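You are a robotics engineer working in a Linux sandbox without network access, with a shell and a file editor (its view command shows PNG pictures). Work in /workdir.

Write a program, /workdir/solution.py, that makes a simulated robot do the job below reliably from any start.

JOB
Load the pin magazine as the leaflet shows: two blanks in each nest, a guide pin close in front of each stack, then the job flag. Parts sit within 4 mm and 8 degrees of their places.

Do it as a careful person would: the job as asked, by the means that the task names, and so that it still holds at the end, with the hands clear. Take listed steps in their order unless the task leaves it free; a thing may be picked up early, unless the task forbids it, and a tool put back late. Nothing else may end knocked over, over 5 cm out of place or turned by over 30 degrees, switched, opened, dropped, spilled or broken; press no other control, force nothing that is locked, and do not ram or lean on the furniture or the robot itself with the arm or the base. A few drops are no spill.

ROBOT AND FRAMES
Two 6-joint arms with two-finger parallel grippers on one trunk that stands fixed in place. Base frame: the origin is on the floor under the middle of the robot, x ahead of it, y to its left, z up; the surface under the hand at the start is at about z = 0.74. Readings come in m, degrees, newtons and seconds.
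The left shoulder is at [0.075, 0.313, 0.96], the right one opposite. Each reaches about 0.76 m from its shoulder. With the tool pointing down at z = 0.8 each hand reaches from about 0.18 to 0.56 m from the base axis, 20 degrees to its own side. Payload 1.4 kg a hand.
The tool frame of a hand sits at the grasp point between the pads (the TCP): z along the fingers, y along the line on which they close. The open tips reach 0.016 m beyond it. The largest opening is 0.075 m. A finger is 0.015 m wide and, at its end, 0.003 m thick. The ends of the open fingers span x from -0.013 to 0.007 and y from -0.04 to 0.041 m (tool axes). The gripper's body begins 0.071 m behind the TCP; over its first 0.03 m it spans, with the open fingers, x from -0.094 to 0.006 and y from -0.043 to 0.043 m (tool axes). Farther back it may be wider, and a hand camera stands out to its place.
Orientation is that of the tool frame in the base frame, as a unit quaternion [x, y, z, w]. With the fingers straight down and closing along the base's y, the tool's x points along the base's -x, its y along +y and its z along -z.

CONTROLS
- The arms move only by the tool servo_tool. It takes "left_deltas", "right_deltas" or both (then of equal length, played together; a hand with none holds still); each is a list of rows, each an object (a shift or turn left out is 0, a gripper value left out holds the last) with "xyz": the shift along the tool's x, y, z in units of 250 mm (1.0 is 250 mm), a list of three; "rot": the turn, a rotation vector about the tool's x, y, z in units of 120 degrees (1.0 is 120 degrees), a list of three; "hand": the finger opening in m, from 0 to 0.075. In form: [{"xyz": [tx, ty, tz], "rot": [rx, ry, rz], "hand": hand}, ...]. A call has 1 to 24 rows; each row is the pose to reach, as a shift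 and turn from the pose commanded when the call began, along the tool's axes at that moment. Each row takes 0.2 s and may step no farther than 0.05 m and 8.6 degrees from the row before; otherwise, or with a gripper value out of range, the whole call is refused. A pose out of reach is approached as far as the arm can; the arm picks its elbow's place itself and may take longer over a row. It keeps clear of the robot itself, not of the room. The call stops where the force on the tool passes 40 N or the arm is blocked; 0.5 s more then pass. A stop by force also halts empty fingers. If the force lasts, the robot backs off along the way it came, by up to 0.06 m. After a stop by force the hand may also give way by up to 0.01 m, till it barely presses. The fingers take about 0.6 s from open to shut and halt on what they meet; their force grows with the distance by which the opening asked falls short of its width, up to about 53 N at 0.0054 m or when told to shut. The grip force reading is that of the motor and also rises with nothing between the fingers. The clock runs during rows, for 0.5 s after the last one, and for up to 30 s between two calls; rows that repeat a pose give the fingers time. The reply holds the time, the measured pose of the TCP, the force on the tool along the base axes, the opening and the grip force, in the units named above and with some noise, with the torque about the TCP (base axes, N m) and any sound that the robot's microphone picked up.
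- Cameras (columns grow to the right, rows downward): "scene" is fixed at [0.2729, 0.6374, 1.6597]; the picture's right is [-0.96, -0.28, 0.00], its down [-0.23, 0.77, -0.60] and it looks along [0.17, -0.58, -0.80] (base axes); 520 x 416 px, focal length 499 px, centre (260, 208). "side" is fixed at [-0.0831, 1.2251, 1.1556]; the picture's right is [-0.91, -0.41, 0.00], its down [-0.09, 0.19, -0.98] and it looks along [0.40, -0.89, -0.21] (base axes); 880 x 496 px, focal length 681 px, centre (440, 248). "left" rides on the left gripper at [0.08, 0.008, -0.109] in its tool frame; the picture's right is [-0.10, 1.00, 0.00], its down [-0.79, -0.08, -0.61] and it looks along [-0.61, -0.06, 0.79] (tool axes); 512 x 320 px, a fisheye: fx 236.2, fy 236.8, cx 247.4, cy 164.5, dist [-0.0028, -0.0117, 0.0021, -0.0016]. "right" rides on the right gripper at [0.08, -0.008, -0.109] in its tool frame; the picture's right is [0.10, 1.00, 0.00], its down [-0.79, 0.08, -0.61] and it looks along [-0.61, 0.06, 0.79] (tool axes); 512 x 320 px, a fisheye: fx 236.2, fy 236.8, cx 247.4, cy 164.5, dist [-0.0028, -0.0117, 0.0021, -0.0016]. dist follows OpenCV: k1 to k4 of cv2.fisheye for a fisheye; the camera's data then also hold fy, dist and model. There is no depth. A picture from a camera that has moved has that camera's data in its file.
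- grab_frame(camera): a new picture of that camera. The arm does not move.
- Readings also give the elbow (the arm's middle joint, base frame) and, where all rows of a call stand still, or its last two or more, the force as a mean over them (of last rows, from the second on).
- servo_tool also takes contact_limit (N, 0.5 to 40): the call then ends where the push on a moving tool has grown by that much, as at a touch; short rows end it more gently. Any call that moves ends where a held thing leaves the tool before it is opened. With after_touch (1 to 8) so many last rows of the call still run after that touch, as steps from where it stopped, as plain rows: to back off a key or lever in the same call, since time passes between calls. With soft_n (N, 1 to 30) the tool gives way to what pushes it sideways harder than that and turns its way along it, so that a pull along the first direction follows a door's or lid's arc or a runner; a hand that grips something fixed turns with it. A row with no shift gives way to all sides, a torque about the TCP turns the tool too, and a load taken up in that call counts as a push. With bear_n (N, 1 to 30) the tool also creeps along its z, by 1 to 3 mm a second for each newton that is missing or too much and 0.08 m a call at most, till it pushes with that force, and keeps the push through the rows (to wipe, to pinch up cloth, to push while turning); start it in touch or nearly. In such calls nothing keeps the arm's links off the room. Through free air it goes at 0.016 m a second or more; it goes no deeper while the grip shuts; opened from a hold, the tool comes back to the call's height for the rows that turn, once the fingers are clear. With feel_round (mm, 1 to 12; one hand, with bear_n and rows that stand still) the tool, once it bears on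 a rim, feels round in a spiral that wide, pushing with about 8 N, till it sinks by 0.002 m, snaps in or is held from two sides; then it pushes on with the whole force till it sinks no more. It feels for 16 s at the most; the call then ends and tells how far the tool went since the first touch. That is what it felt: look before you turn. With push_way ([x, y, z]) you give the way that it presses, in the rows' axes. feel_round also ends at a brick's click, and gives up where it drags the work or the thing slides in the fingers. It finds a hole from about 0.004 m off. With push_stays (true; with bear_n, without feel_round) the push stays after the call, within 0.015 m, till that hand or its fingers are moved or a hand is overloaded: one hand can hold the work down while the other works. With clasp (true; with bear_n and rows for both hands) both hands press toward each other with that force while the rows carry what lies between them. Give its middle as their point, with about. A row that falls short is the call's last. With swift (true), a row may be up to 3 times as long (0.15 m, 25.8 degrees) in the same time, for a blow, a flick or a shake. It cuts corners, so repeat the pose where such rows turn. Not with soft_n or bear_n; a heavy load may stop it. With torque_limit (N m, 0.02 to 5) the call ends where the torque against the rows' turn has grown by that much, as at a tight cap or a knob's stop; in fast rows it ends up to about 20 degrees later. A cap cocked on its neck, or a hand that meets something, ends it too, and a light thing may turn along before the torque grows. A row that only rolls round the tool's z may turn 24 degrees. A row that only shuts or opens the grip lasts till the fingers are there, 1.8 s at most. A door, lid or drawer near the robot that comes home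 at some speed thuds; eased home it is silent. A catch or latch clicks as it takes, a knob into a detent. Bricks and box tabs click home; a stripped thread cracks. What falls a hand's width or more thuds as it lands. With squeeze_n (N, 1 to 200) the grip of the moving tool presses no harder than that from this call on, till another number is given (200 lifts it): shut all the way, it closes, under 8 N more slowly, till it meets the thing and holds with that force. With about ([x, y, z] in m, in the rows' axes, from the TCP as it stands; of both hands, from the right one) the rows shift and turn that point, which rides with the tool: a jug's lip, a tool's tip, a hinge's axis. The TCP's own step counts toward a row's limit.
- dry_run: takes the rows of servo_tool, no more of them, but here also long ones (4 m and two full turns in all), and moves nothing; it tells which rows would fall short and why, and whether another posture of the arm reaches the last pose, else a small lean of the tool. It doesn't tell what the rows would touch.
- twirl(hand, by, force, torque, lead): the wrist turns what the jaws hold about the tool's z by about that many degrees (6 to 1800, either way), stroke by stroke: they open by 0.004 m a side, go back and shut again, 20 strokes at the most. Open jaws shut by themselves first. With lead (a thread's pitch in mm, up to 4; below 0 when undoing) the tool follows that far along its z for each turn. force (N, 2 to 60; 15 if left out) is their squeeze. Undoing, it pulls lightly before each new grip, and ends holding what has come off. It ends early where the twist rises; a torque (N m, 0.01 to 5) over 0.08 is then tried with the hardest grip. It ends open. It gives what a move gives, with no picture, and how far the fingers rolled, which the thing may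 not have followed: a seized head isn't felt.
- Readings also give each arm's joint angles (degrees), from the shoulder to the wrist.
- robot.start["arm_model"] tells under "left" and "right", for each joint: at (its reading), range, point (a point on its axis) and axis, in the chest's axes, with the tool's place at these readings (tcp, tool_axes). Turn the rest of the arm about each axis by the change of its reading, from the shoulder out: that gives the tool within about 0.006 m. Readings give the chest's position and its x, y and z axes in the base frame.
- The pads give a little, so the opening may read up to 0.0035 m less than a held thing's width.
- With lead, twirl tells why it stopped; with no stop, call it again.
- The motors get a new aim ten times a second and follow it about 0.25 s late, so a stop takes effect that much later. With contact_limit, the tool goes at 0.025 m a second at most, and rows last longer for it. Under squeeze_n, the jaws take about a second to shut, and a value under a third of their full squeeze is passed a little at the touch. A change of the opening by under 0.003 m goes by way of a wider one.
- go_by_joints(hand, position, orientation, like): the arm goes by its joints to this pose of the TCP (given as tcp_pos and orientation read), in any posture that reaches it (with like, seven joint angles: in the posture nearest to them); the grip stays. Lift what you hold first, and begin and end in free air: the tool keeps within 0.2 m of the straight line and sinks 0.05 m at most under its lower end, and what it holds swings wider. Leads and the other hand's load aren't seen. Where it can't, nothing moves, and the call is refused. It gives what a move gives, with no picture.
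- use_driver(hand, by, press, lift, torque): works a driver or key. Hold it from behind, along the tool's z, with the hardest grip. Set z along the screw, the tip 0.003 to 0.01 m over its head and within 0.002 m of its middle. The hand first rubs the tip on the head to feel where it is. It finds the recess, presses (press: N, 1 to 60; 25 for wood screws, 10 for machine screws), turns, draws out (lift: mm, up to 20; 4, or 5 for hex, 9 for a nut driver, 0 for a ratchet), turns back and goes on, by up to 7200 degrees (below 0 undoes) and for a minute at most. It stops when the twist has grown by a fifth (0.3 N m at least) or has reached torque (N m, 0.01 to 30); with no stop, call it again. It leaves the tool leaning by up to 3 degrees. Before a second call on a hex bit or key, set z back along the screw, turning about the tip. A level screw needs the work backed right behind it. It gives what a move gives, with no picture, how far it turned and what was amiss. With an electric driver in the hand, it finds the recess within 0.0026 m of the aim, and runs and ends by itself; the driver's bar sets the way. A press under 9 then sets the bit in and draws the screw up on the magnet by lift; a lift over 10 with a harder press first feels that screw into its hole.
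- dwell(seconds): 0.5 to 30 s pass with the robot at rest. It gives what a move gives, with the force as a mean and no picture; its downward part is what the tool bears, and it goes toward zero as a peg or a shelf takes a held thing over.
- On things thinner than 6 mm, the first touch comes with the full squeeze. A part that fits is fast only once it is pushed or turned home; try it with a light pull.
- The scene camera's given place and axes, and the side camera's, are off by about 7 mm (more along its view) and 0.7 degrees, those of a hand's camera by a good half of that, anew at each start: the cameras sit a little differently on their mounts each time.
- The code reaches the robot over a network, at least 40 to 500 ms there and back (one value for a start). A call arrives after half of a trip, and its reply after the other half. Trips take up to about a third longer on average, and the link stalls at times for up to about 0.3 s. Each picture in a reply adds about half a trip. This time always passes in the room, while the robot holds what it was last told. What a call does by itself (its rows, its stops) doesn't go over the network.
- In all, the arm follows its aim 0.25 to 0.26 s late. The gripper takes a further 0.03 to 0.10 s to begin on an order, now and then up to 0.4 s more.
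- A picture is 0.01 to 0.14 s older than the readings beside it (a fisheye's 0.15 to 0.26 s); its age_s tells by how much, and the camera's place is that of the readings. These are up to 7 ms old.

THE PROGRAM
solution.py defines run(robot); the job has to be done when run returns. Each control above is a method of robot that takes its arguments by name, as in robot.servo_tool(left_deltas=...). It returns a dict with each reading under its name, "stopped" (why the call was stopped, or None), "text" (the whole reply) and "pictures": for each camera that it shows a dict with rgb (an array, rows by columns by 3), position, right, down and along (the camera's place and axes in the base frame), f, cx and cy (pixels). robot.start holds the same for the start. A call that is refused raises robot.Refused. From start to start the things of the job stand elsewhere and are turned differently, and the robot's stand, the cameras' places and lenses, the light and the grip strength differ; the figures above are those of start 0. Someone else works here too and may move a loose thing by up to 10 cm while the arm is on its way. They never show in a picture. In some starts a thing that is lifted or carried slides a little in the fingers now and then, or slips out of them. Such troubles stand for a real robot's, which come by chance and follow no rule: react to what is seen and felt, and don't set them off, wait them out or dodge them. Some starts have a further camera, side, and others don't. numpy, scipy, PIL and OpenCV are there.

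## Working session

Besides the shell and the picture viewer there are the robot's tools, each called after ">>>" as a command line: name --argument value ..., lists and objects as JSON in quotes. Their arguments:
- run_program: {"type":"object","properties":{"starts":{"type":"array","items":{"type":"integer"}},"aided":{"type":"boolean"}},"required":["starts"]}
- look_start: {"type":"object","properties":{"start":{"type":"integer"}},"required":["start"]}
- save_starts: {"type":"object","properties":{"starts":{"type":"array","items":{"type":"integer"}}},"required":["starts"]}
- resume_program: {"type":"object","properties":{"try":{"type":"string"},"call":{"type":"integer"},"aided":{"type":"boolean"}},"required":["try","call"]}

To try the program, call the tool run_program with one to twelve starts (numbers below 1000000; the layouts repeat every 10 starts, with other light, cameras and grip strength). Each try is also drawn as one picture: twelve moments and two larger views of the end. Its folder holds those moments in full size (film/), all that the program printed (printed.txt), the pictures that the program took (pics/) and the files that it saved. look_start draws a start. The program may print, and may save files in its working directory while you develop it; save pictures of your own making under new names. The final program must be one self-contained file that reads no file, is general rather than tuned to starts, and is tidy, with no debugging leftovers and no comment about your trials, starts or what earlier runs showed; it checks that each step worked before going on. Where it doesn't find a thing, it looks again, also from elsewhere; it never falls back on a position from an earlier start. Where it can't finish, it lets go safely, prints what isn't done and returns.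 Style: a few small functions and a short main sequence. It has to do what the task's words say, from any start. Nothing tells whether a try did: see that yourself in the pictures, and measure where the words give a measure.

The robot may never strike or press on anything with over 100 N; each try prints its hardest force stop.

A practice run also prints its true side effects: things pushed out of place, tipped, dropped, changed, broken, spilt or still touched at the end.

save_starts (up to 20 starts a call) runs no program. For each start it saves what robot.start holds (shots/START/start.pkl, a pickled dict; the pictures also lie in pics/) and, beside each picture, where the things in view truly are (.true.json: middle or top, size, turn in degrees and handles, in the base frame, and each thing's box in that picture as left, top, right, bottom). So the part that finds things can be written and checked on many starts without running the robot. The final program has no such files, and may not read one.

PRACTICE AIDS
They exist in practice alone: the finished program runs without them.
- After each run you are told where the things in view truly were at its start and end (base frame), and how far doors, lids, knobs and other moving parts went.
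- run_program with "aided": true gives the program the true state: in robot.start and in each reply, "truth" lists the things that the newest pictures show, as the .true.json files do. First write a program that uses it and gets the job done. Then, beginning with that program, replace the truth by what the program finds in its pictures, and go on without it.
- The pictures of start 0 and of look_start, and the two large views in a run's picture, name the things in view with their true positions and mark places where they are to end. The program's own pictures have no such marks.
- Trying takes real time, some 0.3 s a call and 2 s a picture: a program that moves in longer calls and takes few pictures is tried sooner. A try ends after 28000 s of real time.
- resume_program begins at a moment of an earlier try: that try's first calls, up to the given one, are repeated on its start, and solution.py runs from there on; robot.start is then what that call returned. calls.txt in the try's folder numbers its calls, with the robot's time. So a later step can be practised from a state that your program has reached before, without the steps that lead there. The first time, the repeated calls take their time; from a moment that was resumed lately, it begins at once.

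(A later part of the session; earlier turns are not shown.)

```bash
cd /workdir && ls && wc -l src/*.py && cat src/1_geometry.py src/2_vision.py
```

```text
L1.py
build.py
dbg.py
dev.py
dr.py
ed.py
fall.py
fits.pkl
fits2.pkl
kin.py
lay.py
lg.sh
lib0.py
lib1.py
mont.py
mont2.py
obs.pkl
ov.py
pas.py
pics
rp.py
runs
seen.pkl
sheet.py
shots
solution.py
src
src_v1
src_v2
src_v3
src_v4
st.py
start0
t1.py
t10.py
t11.py
t12.py
t13.py
t14.py
t15.py
t16.py
t17.py
t18.py
t19.py
t2.py
t20.py
t21.py
t22.py
t23.py
t24.py
t25.py
t26.py
t27.py
t28.py
t29.py
t3.py
t30.py
t31.py
t4.py
t5.py
t6.py
t7.py
t8.py
t9.py
tf.py
tf2.py
tf3.py
th.py
tm.py
tp.py
tp2.py
tq.py
tq2.py
ts.py
v
vis0.py
vis1.py
x1.py
x2.py
x3.py
x4.py
x5.py
z.py
zc.py
zm.py
  308 src/1_geometry.py
  588 src/2_vision.py
  246 src/3_arm.py
  198 src/4_plan.py
  352 src/5_job.py
 1692 total
"""Load the pin magazine: eight blanks, four guide pins and the job flag, in the leaflet's order.

The arms read their own poses only roughly, so one Kalman filter estimates the errors of arms and
cameras together with the places of all things, from their outlines in the pictures. Grips are
chosen by search: reach is short, and the hand has little room between the pins.
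"""
from collections import Counter, namedtuple
from functools import cached_property
from itertools import product

import cv2
import numpy as np
from numpy.linalg import inv, norm
from scipy.spatial.distance import cdist
from scipy.spatial.transform import Rotation

MM = 0.001
DEG = np.pi / 180
TABLE = 0.74
X, Y, UP = np.eye(3)


class Setback(Exception):
    """A step did not work out; the message tells what was seen or felt."""


# ---------------------------------------------------------------- poses

def frame(shift=(0, 0, 0), turn=(0, 0, 0)):
    """Poses (4 x 4) from shifts and rotation vectors."""
    shift, turn = np.broadcast_arrays(np.asarray(shift, float), np.asarray(turn, float))
    pose = np.zeros(shift.shape[:-1] + (4, 4))
    turns = Rotation.from_rotvec(turn.reshape(-1, 3).copy()).as_matrix()
    pose[..., :3, :3] = turns.reshape(shift.shape + (3,))
    pose[..., :3, 3] = shift
    pose[..., 3, 3] = 1
    return pose


def turn_of(pose):
    turns = Rotation.from_matrix(pose[..., :3, :3].reshape(-1, 3, 3)).as_rotvec()
    return turns.reshape(pose.shape[:-2] + (3,))


def place_of(pose):
    return pose[..., :3, 3]


def twist_of(pose):
    return np.concatenate([place_of(pose), turn_of(pose)], -1)


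def apply(pose, points):
    return points @ np.swapaxes(pose[..., :3, :3], -1, -2) + pose[..., None, :3, 3]


def shifted(pose, shift):
    return frame(shift) @ pose


def unit(v):
    return v / (norm(v, axis=-1, keepdims=True) + 1e-12)


def level(v):
    return v * np.array([1, 1, 0])


def heading(angle):
    return np.stack([np.cos(angle), np.sin(angle), 0 * angle], -1)


def bearing(v):
    return np.arctan2(v[..., 1], v[..., 0])


def wrapped(angle):
    return (angle + np.pi) % (2 * np.pi) - np.pi


def spread(shift_mm, turn_deg):
    """Six standard deviations of a pose, in m and rad."""
    return np.r_[np.ones(3) * shift_mm * MM, np.ones(3) * turn_deg * DEG]


def hand_turn(spin, pitch):
    """The tool tipped by pitch from straight down toward the bearing spin; the jaws close level."""
    spin, pitch = np.broadcast_arrays(spin, pitch)
    return frame(turn=spin[..., None] * UP) @ frame(turn=(np.pi - pitch[..., None]) * Y)


# ---------------------------------------------------------------- shapes

# An upright box or cylinder; foot is the middle of its underside, chamfer a width and a depth.
Solid = namedtuple("Solid", "foot half height is_round chamfer")
# Tip heights: how many mm above its foot the fingertips may be on a gripped thing, the firmer grip first.
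Shape = namedtuple("Shape", "name material solids holes tip_heights weight", defaults=((), (), 0))
Seat = namedtuple("Seat", "name shape parent pose")


def box(foot, length, width, height):
    return Solid(np.array(foot) * MM, np.array([length, width]) * MM / 2, height * MM, False, None)


def rod(foot, diameter, height, chamfer):
    return Solid(np.array(foot) * MM, np.full(2, diameter * MM / 2), height * MM, True, np.array(chamfer) * MM)


# The magazine's own axes, in mm: x along its row of nests, y toward its fixed pins.
NESTS = (-129, -43, 43, 129)
PLATE, HOLE_FLOOR, BLANK_HEIGHT = 24, 6, 32
BACK_ROW, INNER_ROW, OUTER_ROW, FLAG_ROW = 36.8, -5.4, -21.4, -35
HOLE_RADIUS = 6.4 * MM
RACK_HOLES = np.array([(x, y, HOLE_FLOOR) for x, y in ((-45, -25), (0, -25), (45, -25), (-45, 25), (45, 25))]) * MM

MAGAZINE = Shape(
    "magazine", "black",
    [box((0, 0, 2), 356, 110, PLATE - 2)]
    + [rod((x + side, BACK_ROW, HOLE_FLOOR), 11.85, 92, (4, 4)) for x in NESTS for side in (-17, 17)],
    np.array([(x, y, PLATE - 0.5) for x, y in [*product(NESTS, (INNER_ROW, OUTER_ROW)), (0, FLAG_ROW)]]) * MM)
RACK = Shape("rack", "blue", [box((0, 0, 0), 134, 94, 26)])
LARGE = Shape("large blank", "metal", [rod((0, 0, 0), 50, BLANK_HEIGHT, (1.2, 1.2))], (), (12, 20, 24), 1.7)
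SMALL = Shape("small blank", "metal", [rod((0, 0, 0), 35.9, BLANK_HEIGHT, (1.2, 1.2))], (), (12, 20, 24), 0.9)
PIN = Shape("guide pin", "metal", [rod((0, 0, 0), 11.85, 92, (2.5, 2.3))], (), (70, 77), 0.7)
FLAG = Shape("job flag", "yellow", [rod((0, 0, 0), 12, 36.5, (2, 3)), box((0, 0, 36.5), 29.4, 10.8, 33)],
             (), (46, 55), 0.2)
BEAM = box((70, 0, 810), 230, 860, 72)

# A finger in the tool's axes: at each z its thickness and the x of its slanted edge.
FINGER_Z = np.array([-55, -36, -24, -18, -10, -5, 4, 16]) * MM
FINGER_THICKNESS = np.array([23.8, 17.5, 12.3, 9.7, 7.5, 6.1, 4.75, 2.6]) * MM
FINGER_SLANT = np.array([-94, -50, -33.2, -29.5, -24.6, -21.3, -15.4, -4]) * MM
TIP = np.array([6.5, 0, 16]) * MM
TIP_CORNERS = np.array([TIP, (FINGER_SLANT[-1], 0, TIP[2])])
PAD = np.array([0, 0, 6]) * MM
WIDEST = 75 * MM


def is_blank(shape):
    return shape is LARGE or shape is SMALL


def is_lying(pose):
    return pose[2, 2] < 0.6


def in_hole(thing):
    """Whether a part, or a seat, is a pin's or the flag's in the magazine or the rack."""
    return not is_blank(thing.shape) and thing.parent.shape is not None


def laid_down(shape):
    """The pose of a part that lies along x with its middle over the origin."""
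    length, radius = shape.solids[-1].foot[2] + shape.solids[-1].height, shape.solids[0].half[0]
    return frame((-length / 2, 0, radius), np.pi / 2 * Y) @ frame(turn=np.pi / 2 * UP)


def seats_of(magazine):
    """The places to fill, in the leaflet's order."""
    nests = [(n, NESTS[n - 1], shape, row) for shape, row, numbers in
             ((LARGE, OUTER_ROW, (1, 4)), (SMALL, INNER_ROW, (2, 3))) for n in numbers]
    seats = []
    for (layer, word), (n, x, shape, _) in product(enumerate(("lower", "upper")), nests):
        y = BACK_ROW - np.sqrt((shape.solids[0].half[0] / MM + 6) ** 2 - 17 ** 2)
        seats.append((f"the {word} blank of nest {n}", shape, (x, y, PLATE + layer * BLANK_HEIGHT)))
    seats += [(f"the guide pin of nest {n}", PIN, (x, row, HOLE_FLOOR)) for n, x, _, row in nests]
    seats.append(("the job flag", FLAG, (0, FLAG_ROW, HOLE_FLOOR)))
    return [Seat(name, shape, magazine, frame(np.array(place) * MM)) for name, shape, place in seats]


def lattice(xs, ys, zs):
    return np.stack(np.meshgrid(xs, ys, zs, indexing="ij"), -1).reshape(-1, 3)


def finger_points(opening, side):
    rows = []
    for z in np.r_[16:-20:-4, -20:-56:-7] * MM:
        xs = np.linspace(np.interp(z, FINGER_Z, FINGER_SLANT), TIP[0], 4)
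        ys = opening / 2 + np.linspace(0, np.interp(z, FINGER_Z, FINGER_THICKNESS), 2 + (z < -0.02))
        rows.append(lattice(xs, side * ys, [z]))
    return np.vstack(rows)


def palm_points(opening):
    half = max(opening / 2 + 26 * MM, 50 * MM)
    return lattice(np.array([-96, -40, -15, 9]) * MM, np.linspace(-half, half, 11), [-0.055, -0.07, -0.085])


def hand_points(opening):
    """Points on fingers, palm, wrist and camera; the camera's lie a little outside it."""
    edge = np.array([-13, 0, 13]) * MM
    camera = apply(frame((0.087, 0, -0.118), -37 * DEG * Y), lattice(edge, 1.7 * edge, edge))
    stalk = lattice(np.arange(-0.01, 0.08, 0.01), edge, [-0.112])
    wrist = lattice([-0.01], 2 * edge, np.arange(-0.2, -0.09, 0.015))
    return np.vstack([finger_points(opening, 1), finger_points(opening, -1), palm_points(opening),
                      camera, stalk, wrist])


def solid_points(solid, rings=4):
    ring = heading(np.arange(0, 360, 22.5) * DEG)
    if not solid.is_round:
        ring /= abs(ring).max(1, keepdims=True)
    return np.vstack([solid.foot + ring * np.r_[solid.half, 0] + z * UP for z in np.linspace(0, solid.height, rings)])


def shape_points(shape, rings=4):
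    return np.vstack([solid_points(solid, rings) for solid in shape.solids])


def solid_distance(solid, points):
    """How far points lie outside a solid; below zero inside it."""
    p = points - solid.foot
    if solid.is_round:
        side = np.hypot(p[..., 0], p[..., 1]) - solid.half[0]
    else:
        over = abs(p[..., :2]) - solid.half
        side = norm(np.maximum(over, 0), axis=-1) + np.minimum(over.max(-1), 0)
    end = abs(p[..., 2] - solid.height / 2) - solid.height / 2
    return np.hypot(np.maximum(side, 0), np.maximum(end, 0)) + np.minimum(np.maximum(side, end), 0)


def solid_hides(solid, eye, points):
    """Whether the solid, a little widened, lies between the eye and each point."""
    start, ray, half = eye - solid.foot, points - eye + 1e-9, solid.half + 1.5 * MM
    slabs = np.sort([(np.r_[-half, -MM] - start) / ray, (np.r_[half, solid.height - MM] - start) / ray], 0)
    enter, leave = slabs[0].max(1), slabs[1].min(1)
    if solid.is_round:
        square, along = (ray[:, :2] ** 2).sum(1), ray[:, :2] @ start[:2]
        root = np.sqrt(np.maximum(along ** 2 - square * (start[:2] @ start[:2] - half[0] ** 2), 0))
        enter, leave = np.maximum(enter, (-along - root) / square), np.minimum(leave, (root - along) / square)
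    return (enter < leave) & (enter < 1) & (leave > 0)


# ---------------------------------------------------------------- outlines
# An outline has one row for each edge point: place, tangent, outward direction and polarity
# (1: brighter outside, -1: darker outside, 0: any change of colour).

def edge_rows(points, tangent, outward, polarity):
    return np.column_stack([*np.broadcast_arrays(points, tangent, outward), np.full(len(points), polarity)])


def line_edge(a, b, outward, step, polarity=0):
    count = max(2, int(norm(b - a) / step))
    return edge_rows(a + np.outer(np.arange(count) + 0.5, b - a) / count, unit(b - a), outward, polarity)


def arc_edge(centre, radius, middle, half_angle, step, polarity=0):
    count = max(3, int(2 * half_angle * radius / step))
    out = heading(middle + half_angle * ((2 * np.arange(count) + 1) / count - 1))
    return edge_rows(centre + radius * out, np.cross(UP, out), out, polarity)


def rod_outline(solid, eye, step, dark):
    radius, (width, depth), to_eye = solid.half[0], solid.chamfer, eye - solid.foot
    near, facing = bearing(to_eye), np.arccos(min(radius / norm(to_eye[:2]), 0.95))
    rows = []
    for out in heading(near + np.array([-facing, facing])):
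        foot = solid.foot + radius * out
        rows.append(line_edge(foot + depth * UP, foot + (solid.height - depth) * UP, out, step, dark))
    ends, top = [(0, -1), (solid.height, 1)], solid.foot + solid.height * UP
    if depth > 2 * MM and norm(eye - top) < 0.16:  # the chamfer's near edges show better than the far rim
        rows += [arc_edge(top, radius - width, near, 0.9, step), arc_edge(top - depth * UP, radius, near, 0.9, step)]
        ends, step = ends[:1], 0.7 * step
    for z, sign in ends:
        beyond = sign * (to_eye[2] - z)
        middle, half_angle = (near + np.pi, np.pi - facing) if beyond > 0 else (near, facing)
        rim = arc_edge(solid.foot + (z - sign * depth) * UP, radius, middle, 0.9 * half_angle, step)
        out = rim[:, 6:9]
        chamfer_seen = depth * (out @ to_eye - radius) + width * beyond > 0
        rim[:, :3] += (chamfer_seen != (beyond > 0))[:, None] * (sign * depth * UP - width * out)
        rim[:, 6:9] += sign * UP
        rows.append(rim)
    return np.vstack(rows)


def box_outline(solid, eye, step, dark):
    corners = solid.foot + np.array([(-1, -1, 0), (1, -1, 0), (1, 1, 0), (-1, 1, 0)]) * np.r_[solid.half, 0]
    faces, top = np.array([-Y, X, Y, -X]), solid.height * UP
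    seen = ((eye - corners) * faces).sum(1) > 0
    from_above = eye[2] > solid.foot[2] + solid.height
    rows = []
    for i, (a, b) in enumerate(zip(corners, np.roll(corners, -1, 0))):
        if seen[i]:
            rows += [line_edge(a, b, faces[i], step, dark), line_edge(a + top, b + top, faces[i], 2 * step, -dark)]
        elif from_above:
            rows.append(line_edge(a + top, b + top, faces[i], step, dark))
        if seen[i] != seen[i - 1]:
            rows.append(line_edge(a, a + top, faces[i] + faces[i - 1], step, dark))
    return np.vstack(rows)


def holes_outline(holes, step):
    rows = np.vstack([arc_edge(hole, HOLE_RADIUS, 0, np.pi, step, 1) for hole in holes])
    to_neighbour = np.sort(norm(rows[:, None, :3] - holes, axis=2), 1)[:, 1]
    return rows[to_neighbour > HOLE_RADIUS + 4.5 * MM]


def fingers_outline(opening):
    rows = []
    for side in (1, -1):
        inner = np.column_stack([FINGER_SLANT, np.full(len(FINGER_Z), side * opening / 2), FINGER_Z])
        outer = inner * [0, 1, 1] + TIP[0] * X + np.outer(side * FINGER_THICKNESS, Y)
        inner = np.vstack([inner[2:], TIP + side * opening / 2 * Y])
        for chain, out in ((outer[1:], side * Y), (inner, -side * Y)):
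            rows += [line_edge(a, b, out, 2 * MM, 1) for a, b in zip(chain, chain[1:])]
    return np.vstack(rows)


# ---------------------------------------------------------------- estimation

class Belief:
    """Mean and covariance of everything that is uncertain, in slots of six numbers."""

    def __init__(self):
        self.mean, self.cov = np.zeros(0), np.zeros((0, 0))
        self.random = np.random.default_rng(0)
        self.jitter = self.add(np.zeros(6))

    def add(self, sigma):
        slot = np.arange(6) + len(self.mean)
        self.mean, self.cov = np.pad(self.mean, (0, 6)), np.pad(self.cov, (0, 6))
        self.widen(slot, sigma)
        return slot

    def widen(self, slot, sigma):
        self.cov[slot, slot] += np.square(sigma)

    def forget(self, slot, sigma, keep=0.0):
        self.mean[slot] *= keep
        self.cov[slot] *= keep
        self.cov[:, slot] *= keep
        self.widen(slot, sigma * np.sqrt(1 - keep ** 2))

    def error(self, slot):
        return frame(*self.mean[slot].reshape(2, 3))

    def slope(self, pose_now, slots):
        """How the pose that pose_now() gives moves, in its own axes, with each number."""
        back, poses, slots = inv(pose_now()), [], slots[self.cov[slots, slots] > 0]
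        for i in slots:
            self.mean[i] += 1e-5
            poses.append(pose_now())
            self.mean[i] -= 1e-5
        slope = np.zeros((6, len(self.mean)))
< truncated lines 437-737 >
...g(pose):
        return spread((4, 4, 0), (0, 0, 5)) if is_blank(thing.shape) else spread((2, 2, 1), 2)
    return spread((4, 4, 0), (0, 0, 2 * (not thing.shape.solids[-1].is_round)))


class Scene:
    """The things on the table, and what the cameras tell about them."""

    def __init__(self, robot):
        self.robot, self.belief = robot, Belief()
        self.cameras = {name: Body(self.belief, None, None, camera_pose(picture), spread(7, 0.6))
                        for name, picture in sorted(robot.start["pictures"].items()) if name in ("scene", "side")}
        self.table, self.magazine, self.rack = (Body(self.belief, shape) for shape in (None, MAGAZINE, RACK))
        self.things = [self.magazine, self.rack] + [Body(self.belief, shape) for shape in 4 * [LARGE, SMALL]]
        for shape, place in zip(4 * [PIN] + [FLAG], RACK_HOLES):
            self.things.append(Body(self.belief, shape, self.rack, frame(place), spread((0.4, 0.4, 0), 0.5)))
        self.seats = seats_of(self.magazine)

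    @property
    def missing(self):
        return [body for body in self.things if not body.parent]

    @property
    def bodies(self):
        missing = self.missing
        return [body for body in self.things if body.parent and body.parent not in missing]

    def fixed_view(self, name):
        return View(self.robot.grab_frame(camera=name)["pictures"][name], self.cameras[name])

    def outline(self, view, body):
        """The edges of a body that the view should show, and their share of all its edges."""
        pose, eye = body.pose, place_of(view.camera.pose)
        own_eye = apply(inv(pose), eye[None])[0]
        step = np.clip(3 * norm(own_eye) / view.focal[0], 1.5 * MM, 5 * MM)
        dark = int(body.shape is MAGAZINE or is_blank(body.shape) and is_lying(pose))
        pieces = [(solid, rod_outline(solid, own_eye, step, dark) if solid.is_round
                   else box_outline(solid, own_eye, 1.5 * step, dark)) for solid in body.shape.solids]
        if len(body.shape.holes):
            pieces.append((body.shape.solids[0], holes_outline(body.shape.holes, step)))
        rows = np.vstack([piece for _, piece in pieces])
        owners = np.concatenate([np.full(len(piece), id(solid)) for solid, piece in pieces])
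        points = apply(pose, rows[:, :3])
        pixels = view.pixels(points)
        seen = sample(view.beside_hand, pixels) > 0.5
        if view.opening is not None:
            in_tool = apply(inv(view.camera.parent.pose), points)
            between = (abs(in_tool[:, 1]) < view.opening / 2 + 3 * MM) & (norm(in_tool, axis=1) < 0.045)
            seen |= between & (sample(view.in_frame, pixels) > 0.5)
        for other in self.bodies:
            local = apply(inv(other.pose), np.vstack([eye, points]))
            for solid in other.shape.solids:
                seen &= ~solid_hides(solid, local[0], local[1:]) | ((owners == id(solid)) & (other is body))
        return rows[seen], seen.mean()

    def sight(self, view, body, least=0.6, off=np.inf):
        """Find a body near where it is believed to be; gives the share of its outline that fits."""
        return match(view, body, lambda: self.outline(view, body)[0], least, off)

    def adopt(self, view, body, guesses, least):
        """Move a body to the best fitting of some (parent, pose) guesses, if any fits."""
        belief, shares = self.belief, []
        for parent, pose in guesses:
            before = belief.mean.copy(), belief.cov.copy(), body.parent, body.home, body.misses
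            doubt = 1 + min(body.misses, 1) if body.parent else 2 if parent is self.table else 1
            body.parent = parent
            body.put(parent, pose, doubt * looseness(body, pose))
            edges, in_view = self.outline(view, body)
            shows = in_view > 0.4 and len(edges) >= 18
            shares.append(self.sight(view, body, least, np.inf if before[2] else 3.5 * MM) if shows else 0)
            if shares[-1] == max(shares):
                best = belief.mean, belief.cov, body.parent, body.home, body.misses
            belief.mean, belief.cov, body.parent, body.home, body.misses = before
        if max(shares, default=0) >= least:
            belief.mean, belief.cov, body.parent, body.home, body.misses = best
        return max(shares, default=0) >= least

    def track(self, view, body, loose, plain=0.5):
        """Sight a body, also a little aside if it is loose; None if too little of it would show.
        It counts as a miss if a plain share of it should show and does not."""
        if body.shape is PIN and body.parent is view.camera.parent and abs(rise := pin_rise(view, body)) > 1.5 * MM:
            DBG.line.append(f"RISE{rise * 1e3:.1f}")  #D
            body.home = body.home @ frame(rise * UP)
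            self.belief.widen(body.slot, spread(UP, 0))
        edges, in_view = self.outline(view, body)
        if len(edges) < 14:
            return None
        if body.shape is PIN and is_lying(body.pose):  # its flanks then mirror the ground
            return bool(sample(view.colours["metal"], view.pixels(apply(body.pose, shape_points(PIN)))).mean() > 0.15)
        share = self.sight(view, body, 0.8 if loose else 0.6)
        found = share >= 0.6
        if loose and share < 0.8:
            found = (self.adopt(view, body, [(body.parent, resting(body))], max(share + 0.15, 0.7))
                     or found and self.sight(view, body) >= 0.6)
        body.misses = 0 if found else body.misses + (in_view > plain and share < 0.45)
        return bool(found)

    def ground(self, points):
        """The places on the table, the magazine's plate or the rack that lie under some points."""
        ground = level(points) + TABLE * UP
        for body in (self.magazine, self.rack):
            plate = body.shape.solids[0]
            on_plate = (abs(apply(inv(body.pose), ground)[..., :2]) < plate.half).all(-1)
            ground[on_plate & bool(body.parent), 2] += plate.foot[2] + plate.height
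        return ground

    def unhidden(self, view):
        """The pixels that belong neither to the hand nor to a known part or pin."""
        mask = np.uint8(view.beside_hand)
        for body in self.bodies:
            for solid in body.shape.solids[body in (self.magazine, self.rack):]:
                pixels = view.pixels(apply(body.pose, solid_points(solid)))
                cv2.fillConvexPoly(mask, cv2.convexHull(np.int32(pixels.round())), 0)
        return mask > 0

    def spots(self, view, shape, count):
        wanted = view.colours[shape.material] * self.unhidden(view)
        return candidates(view, self.ground(PLAN), wanted, shape.solids[0], count)

    def patches(self, view, part):
        """Patches of a lost part's colour and about its size, not far from where it last was."""
        unhidden, ground, shape = self.unhidden(view), self.ground(PLAN), part.shape
        mask = np.uint8(view.colours[shape.material] * unhidden > 0.5)
        mask = cv2.morphologyEx(mask, cv2.MORPH_OPEN, cv2.getStructuringElement(cv2.MORPH_ELLIPSE, (5, 5)))
        labels = np.uint16(cv2.connectedComponents(mask)[1])
        over = sample(labels, view.pixels(ground + shape.solids[0].half[0] * UP), cv2.INTER_NEAREST)
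        near = (norm(PLAN - place_of(part.pose), axis=2) < 0.35) & view.shows_plainly(ground)
        return [Patch(view, labels == label, unhidden, ground[over == label].mean(0))
                for label in np.unique(over[near]) if 45 < (over == label).sum() < 600]

    def toppled(self, shape, patches, yaw):
        """Evolve from a yaw the pose in which a fallen part best fills some patches and rests on both halves."""
        points = apply(laid_down(shape), shape_points(shape, 24 // len(shape.solids))[::3])
        poses = np.array([frame(patches[-1].place, yaw * UP)] * 30)
        for scale in np.geomspace(1, 0.02, 16):
            moves = self.belief.random.normal(0, scale * spread((10, 10, 0), (45, 15, 25)), (15, len(poses), 6))
            poses = (poses @ frame(moves[..., :3], moves[..., 3:])).reshape(-1, 4, 4)
            clouds = apply(poses, points)
            gaps = [half.min(1) for half in np.split((clouds - self.ground(clouds))[..., 2], 2, 1)]
            poses = shifted(poses, -np.outer(np.minimum(*gaps), UP))
            misfit = np.mean([patch.misfit(apply(poses, points)) for patch in patches], 0) + 3 * np.ptp(gaps, 0)
            poses = poses[np.argsort(misfit)[:12]]
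        DBG.line.append(f"<{len(patches)}:{misfit.min():.3f}>")  #D
        return misfit.min(), poses[0] @ laid_down(shape)

    def find_magazine(self, view):
        """Its nests look alike, so it is also tried a nest farther either way."""
        ways = [frame(along * (NESTS[1] - NESTS[0]) * MM * X, half * np.pi * UP)
                for along, half in product((-1, 0, 1), (0, 1))]
        spots = self.spots(view, MAGAZINE, 2)
        self.adopt(view, self.magazine, [(self.table, pose @ way) for (_, pose), way in product(spots, ways)], 0.72)

    def find_rack(self, view):
        """Its ends are told apart by the flag, or else by the way it stood before."""
        yellow = cv2.GaussianBlur(view.colours["yellow"], (0, 0), 2)
        head = RACK_HOLES[-1] + lattice((-10, 0, 10), [0], (42, 52, 67)) * MM

        def likelihood(pose):
            return sample(yellow, view.pixels(apply(pose, head))).mean() + 0.02 * pose[:2, 0] @ self.rack.home[:2, 0]

        guesses = [(self.table, max(pose, pose @ frame(turn=np.pi * UP), key=likelihood))
                   for _, pose in self.spots(view, RACK, 2)]
        self.adopt(view, self.rack, guesses, 0.72)

    def find_blanks(self, view):
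        """A blank stands, unless it was lost nearby."""
        spots = [(score, shape, pose) for shape in (LARGE, SMALL) if any(body.shape is shape for body in self.missing)
                 for score, pose in self.spots(view, shape, 14)]
        for _, shape, pose in sorted(spots, key=lambda spot: -spot[0]):
            wanted = {body: norm(place_of(body.pose - pose)) for body in self.missing if body.shape is shape}
            if wanted and self.is_free(Seat("", shape, self.table, pose)):
                yaws = range(0, 180, 20) if view.opening is not None and min(wanted.values()) < 0.3 else []
                poses = [pose @ frame(turn=yaw * DEG * UP) @ laid_down(shape) for yaw in yaws] + [pose]
                self.adopt(view, min(wanted, key=wanted.get), product([self.table], poses), 0.75)

    def find_lost(self, view, part):
        """A lost part may sit in a seat or stand right below where it last was; a pin or flag may have toppled."""
        below = self.ground(place_of(part.pose)[None])[0]
        seats = [(seat.parent, seat.pose) for seat in self.seats + self.hole_seats(part.shape)
                 if norm(level(place_of(seat.parent.pose @ seat.pose) - below)) < 0.03
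                 and seat.shape is part.shape and self.is_free(seat)]
        if norm(below - place_of(view.camera.pose)) < 0.4 and not self.adopt(view, part, seats, 0.75):
            self.adopt(view, part, [(self.table, frame(below))], 0.8)
        earlier = list(part.patches)
        for patch in [] if part.parent or is_blank(part.shape) else self.patches(view, part):
            part.patches.append(patch)
            same = [other for other in earlier if norm(other.place - patch.place) < 0.035][-2:]
            fits = [self.toppled(part.shape, same + [patch], yaw * DEG) for yaw in range(0, 360, 60) if same]
            misfit, pose = min(fits, key=lambda fit: fit[0], default=(1, None))
            if misfit < 0.11:
                part.put(self.table, pose, looseness(part, pose))
                return

    def survey(self, view):
        """Look in a view for the things that are missing."""
        before = self.missing  #D
        if not self.magazine.parent:
            self.find_magazine(view)
        if not self.rack.parent:
            self.find_rack(view)
        self.find_blanks(view)
        for part in self.missing:
            if part.shape.tip_heights and part.was_seen:
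                self.find_lost(view, part)
        [DBG("FOUND", body.shape.name, DBG.true(self, body)) for body in before if body.parent]  #D

    def hole_seats(self, shape):
        """All ways for a pin or the flag to stand in a hole."""
        holes = [(self.rack, place) for place in RACK_HOLES]
        holes += [(self.magazine, level(hole) + HOLE_FLOOR * MM * UP) for hole in MAGAZINE.holes]
        quarters = range(0 if is_blank(shape) else 4 if shape is FLAG else 1)
        return [Seat("a free hole", shape, parent, frame(place, quarter * np.pi / 2 * UP))
                for (parent, place), quarter in product(holes, quarters)]

    def is_free(self, seat, skip=(), room=-2 * MM):
        """Whether the seat is known, with some room round the middle of a part that would sit there."""
        solid = seat.shape.solids[0]
        middle = apply(seat.parent.pose @ seat.pose, (0.5 if is_blank(seat.shape) else 0.8) * solid.height * UP[None])
        skip = [*skip, self.rack] + [body for body in self.bodies if isinstance(body.parent, Arm)]
        least = min(solid.half[0], solid.height / 2) + room
        return seat.parent not in self.missing and self.distance(middle, skip)[0] > least

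    def occupant(self, seat):
        """The part that stands at or near a seat, and how far it is off as a share of what is allowed."""
        for body in self.bodies if seat.parent.parent else []:
            off = inv(seat.parent.pose @ seat.pose) @ body.pose
            near = norm(place_of(off)) < 0.02 and not is_lying(off)
            if body.shape is seat.shape and near and not isinstance(body.parent, Arm):
                turn = abs(wrapped(2 * bearing(off[:3, 0]))) / 2 * (body.shape is FLAG)
                return body, max(norm(place_of(off) / (4, 4, 16)) / MM, turn / (8 * DEG))
        return None, np.inf

    def distance(self, points, skip=(), enough=0.02):
        """From each point to the nearest thing or the robot's beam, up to a distance that is enough."""
        nearest = np.minimum(solid_distance(BEAM, points), enough)
        for body in self.bodies:
            if body not in skip:
                local = apply(inv(body.pose), points)
                for solid in body.shape.solids:
                    near = np.flatnonzero(abs(local[:, 0] - solid.foot[0]) < solid.half[0] + enough)
                    near = near[abs(local[near, 1] - solid.foot[1]) < solid.half[1] + enough]
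                    nearest[near] = np.minimum(nearest[near], solid_distance(solid, local[near]))
        return nearest

    def clearance(self, poses, points, skip=()):
        """For each pose, the room between points that ride on it and the things or the table."""
        cloud = apply(poses, points)
        room = np.minimum(cloud[..., 2] - TABLE, 0.02)
        low = (cloud[..., 2] < TABLE + 0.125) | (cloud[..., 0] < 0.21)
        room[low] = np.minimum(room[low], self.distance(cloud[low], skip))
        return room.min(-1)
```

```bash
cd /workdir && sed -n 30,352p src/2_vision.py
```

```text
        """How the pose that pose_now() gives moves, in its own axes, with each number."""
        back, poses, slots = inv(pose_now()), [], slots[self.cov[slots, slots] > 0]
        for i in slots:
            self.mean[i] += 1e-5
            poses.append(pose_now())
            self.mean[i] -= 1e-5
        slope = np.zeros((6, len(self.mean)))
        slope[:, slots] = twist_of(back @ np.array(poses)).T / 1e-5
        return slope


class Body:
    """A thing that rides on a parent: another thing, an arm or nothing. Its error is in the parent's axes;
    in a hand it turns about the pads, and z runs along the thing."""

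    def __init__(self, belief, shape, parent=None, home=np.eye(4), sigma=np.zeros(6)):
        self.belief, self.shape, self.slot = belief, shape, belief.add(sigma)
        self.parent, self.home, self.misses, self.patches = parent, home, 0, []

    def put(self, parent, home, sigma):
        self.parent, self.home, self.misses = parent, home, 0
        self.belief.forget(self.slot, sigma)

    def lose(self):
        """Count it as missing, but remember where it last was."""
        if isinstance(self.parent, Arm):
            self.parent.load = 0
        self.put(None, self.pose, 0)
        self.patches = []

    @property
    def was_seen(self):
        return self.pose[2, 3] > 0

    @property
    def local(self):
        if isinstance(self.parent, Arm):
            pivot = frame(PAD, np.arctan2(self.home[0, 2], self.home[2, 2]) * Y)
            return pivot @ self.belief.error(self.slot) @ inv(pivot) @ self.home
        local = self.belief.error(self.slot) @ self.home
        local[:3, 3] = place_of(self.home) + self.belief.mean[self.slot[:3]]
        return local

    @property
    def pose(self):
        return self.parent.pose @ self.local if self.parent else self.local

    @property
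    def slots(self):
        return np.r_[self.slot, self.parent.slots] if self.parent else self.slot


def camera_pose(picture):
    axes = np.column_stack([picture["right"], picture["down"], picture["along"]])
    return frame(picture["position"], turn_of(axes))


class View:
    """A picture with the camera (a Body) that took it."""

    def __init__(self, picture, camera, opening=None):
        self.camera, self.opening = camera, opening
        self.focal = np.array([picture["f"], picture.get("fy", picture["f"])])
        self.centre = np.array([picture["cx"], picture["cy"]])
        self.fisheye = np.r_[picture["dist"][::-1], 1] if picture.get("model") == "fisheye" else None
        self.image = cv2.GaussianBlur(np.float32(picture["rgb"]), (0, 0), 0.7)
        self.blurs = {}
        rows, columns = np.indices(self.image.shape[:2])
        blind = np.pad(np.zeros_like(rows[4:-4, 4:-4], bool), 4, constant_values=True)
        if self.fisheye is not None:
            blind |= np.hypot(columns - self.centre[0], rows - self.centre[1]) > 1.04 * self.focal[0]
        self.in_frame = np.float32(~blind)
        self.beside_hand = self.in_frame if opening is None else self.in_frame * ~self.hand_mask()

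    def hand_mask(self):
        mask = np.zeros(self.image.shape[:2], np.uint8)
        for points in (finger_points(self.opening, 1), finger_points(self.opening, -1), palm_points(self.opening)):
            for piece in (points[points[:, 2] > -0.021], points[points[:, 2] < -0.019]):
                if len(piece):
                    pixels = self.project(apply(inv(self.camera.local), piece))
                    cv2.fillConvexPoly(mask, cv2.convexHull(np.int32(pixels)), 1)
        return cv2.dilate(mask, np.ones((7, 7))) > 0

    def project(self, points):
        """Pixels of points that are given in the camera's axes."""
        if self.fisheye is None:
            return points[..., :2] / np.maximum(points[..., 2:], MM) * self.focal + self.centre
        angle = np.minimum(np.arctan2(norm(points[..., :2], axis=-1, keepdims=True), points[..., 2:]), 1.6)
        return unit(points[..., :2]) * angle * np.polyval(self.fisheye, angle ** 2) * self.focal + self.centre

    def pixels(self, points):
        return self.project(apply(inv(self.camera.pose), points))

    def shows_plainly(self, places):
        """Whether places on the ground are seen steeply enough, and by a hand from near enough."""
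        rays = place_of(self.camera.pose) - places
        return (unit(rays)[..., 2] > 0.22) & (norm(rays, axis=-1) < (np.inf if self.opening is None else 0.45))

    @cached_property
    def colours(self):
        return colour_maps(self)

    def blurred(self, sigma):
        if sigma not in self.blurs:
            self.blurs[sigma] = cv2.GaussianBlur(self.image, (0, 0), sigma)
        return self.blurs[sigma]


def sample(image, pixels, how=cv2.INTER_LINEAR):
    grid = np.float32(pixels.reshape(-1, *pixels.shape[-2:]))
    found = cv2.remap(image, grid, None, how, borderMode=cv2.BORDER_REPLICATE)
    return found.reshape(pixels.shape[:-1] + image.shape[2:])


def contrast(outside, inside, polarity):
    change = outside - inside
    light, hue = change.mean(-1), 1.5 * (change[..., 0] - change[..., 2])
    return np.where(polarity == 0, np.hypot(light, hue), polarity * light)


def edge_geometry(view, pose, outline):
    """Pixels and outward normals of an outline, and how far each moves outward with the pose."""
    points = outline[:, :3]
    pixels = view.project(apply(pose, points))
    flow = np.stack([view.project(apply(pose, points + 1e-5 * axis)) - pixels for axis in np.eye(3)], -1) / 1e-5
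    tangent, outward = (np.einsum("nij,nj->ni", flow, outline[:, i:i + 3]) for i in (3, 6))
    normals = unit(tangent[:, ::-1] * [-1, 1])
    normals *= np.where((normals * outward).sum(1) < 0, -1, 1)[:, None]
    along = np.einsum("ni,nij->nj", normals, flow)
    return pixels, normals, np.column_stack([along, np.cross(points, along)])


def nearest_edges(view, pixels, normals, polarity, reach):
    """Distance to the likeliest edge along each normal, and its strength from 0 to 1."""
    steps = np.arange(-reach - 1, reach + 1.1, 0.5)
    colours = sample(view.image, pixels[:, None] + normals[:, None] * steps[:, None], cv2.INTER_CUBIC)
    slope = contrast(colours[:, 2:], colours[:, :-2], polarity[:, None]) / (colours.mean((1, 2))[:, None] + 20)
    before, here, after, steps = slope[:, :-2], slope[:, 1:-1], slope[:, 2:], steps[2:-2]
    peaks = np.where((here >= before) & (here > after) & (here > 0.02), here, 0)
    best = np.arange(len(pixels)), (np.sqrt(peaks) * np.exp(-(steps / reach) ** 2)).argmax(1)
    between = 0.25 * (before - after)[best] / np.minimum((before - 2 * here + after)[best], -1e-6)
    strength = np.clip((peaks[best] - 0.02) / 0.04, 0, 1)
    return np.where(strength > 0, steps[best[1]] + between, 0), strength


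def rough_match(view, pose, outline, cov, random):
    """The small move of the pose, drawn from cov, that best lays the outline on the picture."""
    outline = outline[::1 + len(outline) // 120]
    _, normals, slope = edge_geometry(view, pose, outline)
    doubt = np.sqrt(np.einsum("ni,ij,nj->n", slope, cov, slope).mean())
    root, middle, scatter = np.linalg.cholesky(cov), np.zeros(6), 2.5 * np.eye(6)
    for turn, gap in enumerate(np.geomspace(np.clip(doubt / 2, 1.5, 6), 1.5, 9 if doubt > 4 else 4)):
        draws = random.multivariate_normal(middle, scatter, 300 if turn or doubt < 4 else 2500)
        moves = draws @ root.T
        pixels = view.project(apply(pose @ frame(moves[:, :3], moves[:, 3:]), outline[:, :3]))
        outside, inside = (sample(view.blurred(round(gap) / 2), pixels + way * gap * normals) for way in (1, -1))
        edge = np.tanh(5 * contrast(outside, inside, outline[:, 9]) / ((outside + inside).mean(-1) + 40))
        score = (edge * sample(view.in_frame, pixels)).sum(1) - 0.3 * (draws ** 2).sum(1)
        best = draws[np.argsort(-score)[:25]]
        middle, scatter = best.mean(0), 1.3 * np.cov(best.T) + 1e-3 * np.eye(6)
    return root @ middle


def pin_rise(view, pin):
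    """How much higher than believed the smooth shank of a held pin ends above the fingertips; 0 if unseen."""
    solid, eye = PIN.solids[0], place_of(inv(pin.pose) @ view.camera.pose)
    heights = apply(inv(pin.local), TIP_CORNERS)[:, 2].min() + np.arange(2, 42, 0.5) * MM
    across = solid.half[0] * heading(bearing(eye) + np.linspace(-0.6, 0.6, 7))
    pixels = view.pixels(apply(pin.pose, across + np.outer(heights, UP)[:, None]))
    shades = np.log(sample(view.image, pixels).mean(-1) + 20)
    change = abs(shades[2:] - shades[:-2]).mean(1)
    DBG.cands.append(change)  #D
    ends = np.flatnonzero((change[:-1] > 0.075) & (change[:-1] > change[1:]))
    return heights[ends[0] + 1] - solid.height + solid.chamfer[1] if len(ends) else 0.0


def match(view, body, outline_now, least, off=np.inf):
    """The share of an outline that fits the picture; from the least share on, it corrects the belief."""
    belief = body.belief

    def seen_pose():
        return inv(view.camera.pose) @ body.pose @ belief.error(belief.jitter)

    outline = outline_now()
    if len(outline) < 10:
        return 0.0
    belief.forget(belief.jitter, spread(norm(place_of(seen_pose())) + 0.05, 0.05))
    prior, slots = belief.mean.copy(), np.r_[view.camera.slots, body.slots, belief.jitter]
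    slope = belief.slope(seen_pose, slots)
    cov = slope @ belief.cov @ slope.T
    ray = unit(place_of(inv(seen_pose())))
    across = np.pad(np.eye(3) - np.outer(ray, ray), (0, 3))
    move = rough_match(view, seen_pose(), outline, inv(inv(cov) + across / off ** 2), belief.random)
    belief.mean += belief.cov @ slope.T @ np.linalg.solve(cov, move)
    for reach in (5, 4, 3, 2.5, 2, 2):
        if reach in (5, 3):
            outline, slope = outline_now(), belief.slope(seen_pose, slots)
            cross = belief.cov @ slope.T
            cov = np.pad(slope @ cross, (0, 1)) + np.diag([0] * 6 + [0.2 ** 2])  # the last: blur's bias
        if len(outline) < 10:
            belief.mean = prior
            return 0.0
        pixels, normals, rows = edge_geometry(view, seen_pose(), outline)
        gaps, strength = nearest_edges(view, pixels, normals, outline[:, 9], reach)
        wanted, misses = gaps + rows @ slope @ (belief.mean - prior), gaps
        rows = np.column_stack([rows, np.ones(len(rows))])
        for _ in range(3):
            weighted = rows.T * strength / (1 + (misses / (0.35 * reach)) ** 2) ** 2
            gain = np.linalg.solve(np.eye(7) + weighted @ rows @ cov, weighted)
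            misses = wanted - rows @ cov @ gain @ wanted
        belief.mean = prior + cross @ (gain @ wanted)[:6]
    share = np.mean((strength > 0.25) & (abs(misses) < 1))
    surprise = np.sqrt((gain @ wanted) @ cov @ (gain @ wanted))
    DBG.match(view, body, pixels, normals, gaps, strength, misses, share, surprise, least)  #D
    share *= surprise < 8
    if share < least:
        belief.mean = prior
        return share
    belief.cov -= cross @ (gain @ rows)[:6, :6] @ cross.T
    belief.cov = (belief.cov + belief.cov.T) / 2
    return share


# ---------------------------------------------------------------- finding things on the table

CELL = 3 * MM
PLAN = np.stack(np.meshgrid(np.arange(0.2, 0.95, CELL), np.arange(-0.75, 0.75, CELL), TABLE, indexing="ij"),
                -1)[:, :, 0]
IN_REACH = np.hypot(PLAN[..., 0] - 0.06, abs(PLAN[..., 1]) - 0.3) < 0.79


def ramp(value, start, end):
    return np.clip((value - start) / (end - start), 0, 1)


def colour_maps(view):
    """How much each pixel looks like each material, judged against the table's colour."""
    pixels = view.pixels(PLAN[25:170:4, 80:-80:4])
    colours = sample(view.image, pixels)[sample(view.beside_hand, pixels) > 0.5]
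    brown = colours[colours[:, 0] > 1.12 * colours[:, 2]]
    table = np.median(brown, 0) if len(brown) else view.image.mean((0, 1))
    red, green, blue = np.moveaxis(np.log((view.image + 8) / (table + 8)), 2, 0)
    cool = blue - red
    grey = ramp(cool, 0.08, 0.2) * ramp(cool, 0.8, 0.65)
    return {"metal": np.maximum(grey * ramp(red, -0.6, -0.35), ramp(blue, 0.35, 0.5) * ramp(red, 0, 0.1)),
            "black": np.maximum(grey * ramp(red, -0.1, -0.35), ramp(red, -0.7, -1) * ramp(cool, 0.8, 0.65)),
            "blue": ramp(cool, 0.6, 0.8),
            "yellow": ramp(green - blue, 0.2, 0.45),
            "table": ramp(abs(cool), 0.2, 0.08) * ramp(red, -0.9, -0.6)}


def stencil(solid, yaw, margin):
    """The solid's footprint, grown by margin, on cells of the plan."""
    count = int((norm(solid.half) + 0.02) / CELL)
    steps = np.arange(-count, count + 1) * CELL
    points = apply(frame(turn=-yaw * UP), lattice(steps, steps, [0.5]))
    inside = solid_distance(solid._replace(height=1.0), points) < margin
    return np.float32(inside.reshape(len(steps), -1))


def candidates(view, ground, wanted, solid, count):
    """Scores and poses on the ground, best first, where the solid's footprint has the wanted colour."""
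    floors = [view.pixels(ground + z * UP) for z in (0.15 * solid.height, solid.height)]
    low, top = (sample(wanted, pixels) for pixels in floors)
    filled = 0.35 * low + 0.65 * top if solid.is_round else np.minimum(low, top)
    plain = (0.4 * view.colours["table"] + 0.6 * (1 - wanted)) * view.beside_hand
    free = np.maximum(*(sample(plain, pixels) for pixels in floors))
    yaws = [0] if solid.is_round else np.arange(0, 180, 3) * DEG
    scores = []
    for yaw in yaws:
        inside, ring = stencil(solid, yaw, 0), stencil(solid, yaw, 12 * MM) - stencil(solid, yaw, 3 * MM)
        scores.append(cv2.filter2D(filled, -1, inside / inside.sum()) * cv2.filter2D(free, -1, ring / ring.sum()))
    score = np.max(scores, 0) * view.shows_plainly(ground) * IN_REACH
    yaw, found = np.take(yaws, np.argmax(scores, 0)), []
    while len(found) < count and score.max() > 0.3:
        best = np.unravel_index(score.argmax(), score.shape)
        found.append((score[best], frame(ground[best], yaw[best] * UP)))
        score[norm(PLAN - PLAN[best], axis=2) < max(2 * solid.half.min(), 0.035)] = 0
    return found


class Patch:
    """A patch in a picture that may be a fallen part, and the place on the ground that lies behind it."""

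    def __init__(self, view, mask, unhidden, place):
        self.view, self.to_camera, self.place = view, inv(view.camera.pose), place
        self.outside = cv2.distanceTransform(np.uint8(unhidden & ~mask), cv2.DIST_L2, 3)
        self.inside, self.size = np.argwhere(mask.T)[::1 + mask.sum() // 50], np.sqrt(mask.sum())

    def misfit(self, clouds):
        """How far each cloud of points strays beyond the patch and leaves it unfilled, as a share of its size."""
        pixels = self.view.project(apply(self.to_camera, clouds))
        unfilled = cdist(pixels.reshape(-1, 2), self.inside).reshape(*pixels.shape[:2], -1).min(1)
        return (sample(self.outside, pixels).mean(1) + unfilled.mean(1)) / self.size


def resting(body):
    """Where on its parent a body is to be sought: a hole keeps it in place."""
    return body.home if in_hole(body) and body.shape is PIN else body.local


def looseness(thing, pose):
    """How far a body, or a part at a seat, may be from a pose on its parent."""
    if isinstance(thing.parent, Arm):
        return spread((1, 0.4, 1), (0.5, 1, 0.5)) if thing.shape is PIN else spread((2, 0.4, 6), (0.5, 5, 0.5))
    if in_hole(thing):
        return spread((0.4, 0.4, 0), (1.2, 1.2, 4 * (thing.shape is FLAG)))
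    if is_lying(pose):
        return spread((4, 4, 0), (0, 0, 5)) if is_blank(thing.shape) else spread((2, 2, 1), 2)
    return spread((4, 4, 0), (0, 0, 2 * (not thing.shape.solids[-1].is_round)))


class Scene:
    """The things on the table, and what the cameras tell about them."""

    def __init__(self, robot):
        self.robot, self.belief = robot, Belief()
        self.cameras = {name: Body(self.belief, None, None, camera_pose(picture), spread(7, 0.6))
                        for name, picture in sorted(robot.start["pictures"].items()) if name in ("scene", "side")}
        self.table, self.magazine, self.rack = (Body(self.belief, shape) for shape in (None, MAGAZINE, RACK))
        self.things = [self.magazine, self.rack] + [Body(self.belief, shape) for shape in 4 * [LARGE, SMALL]]
        for shape, place in zip(4 * [PIN] + [FLAG], RACK_HOLES):
            self.things.append(Body(self.belief, shape, self.rack, frame(place), spread((0.4, 0.4, 0), 0.5)))
```

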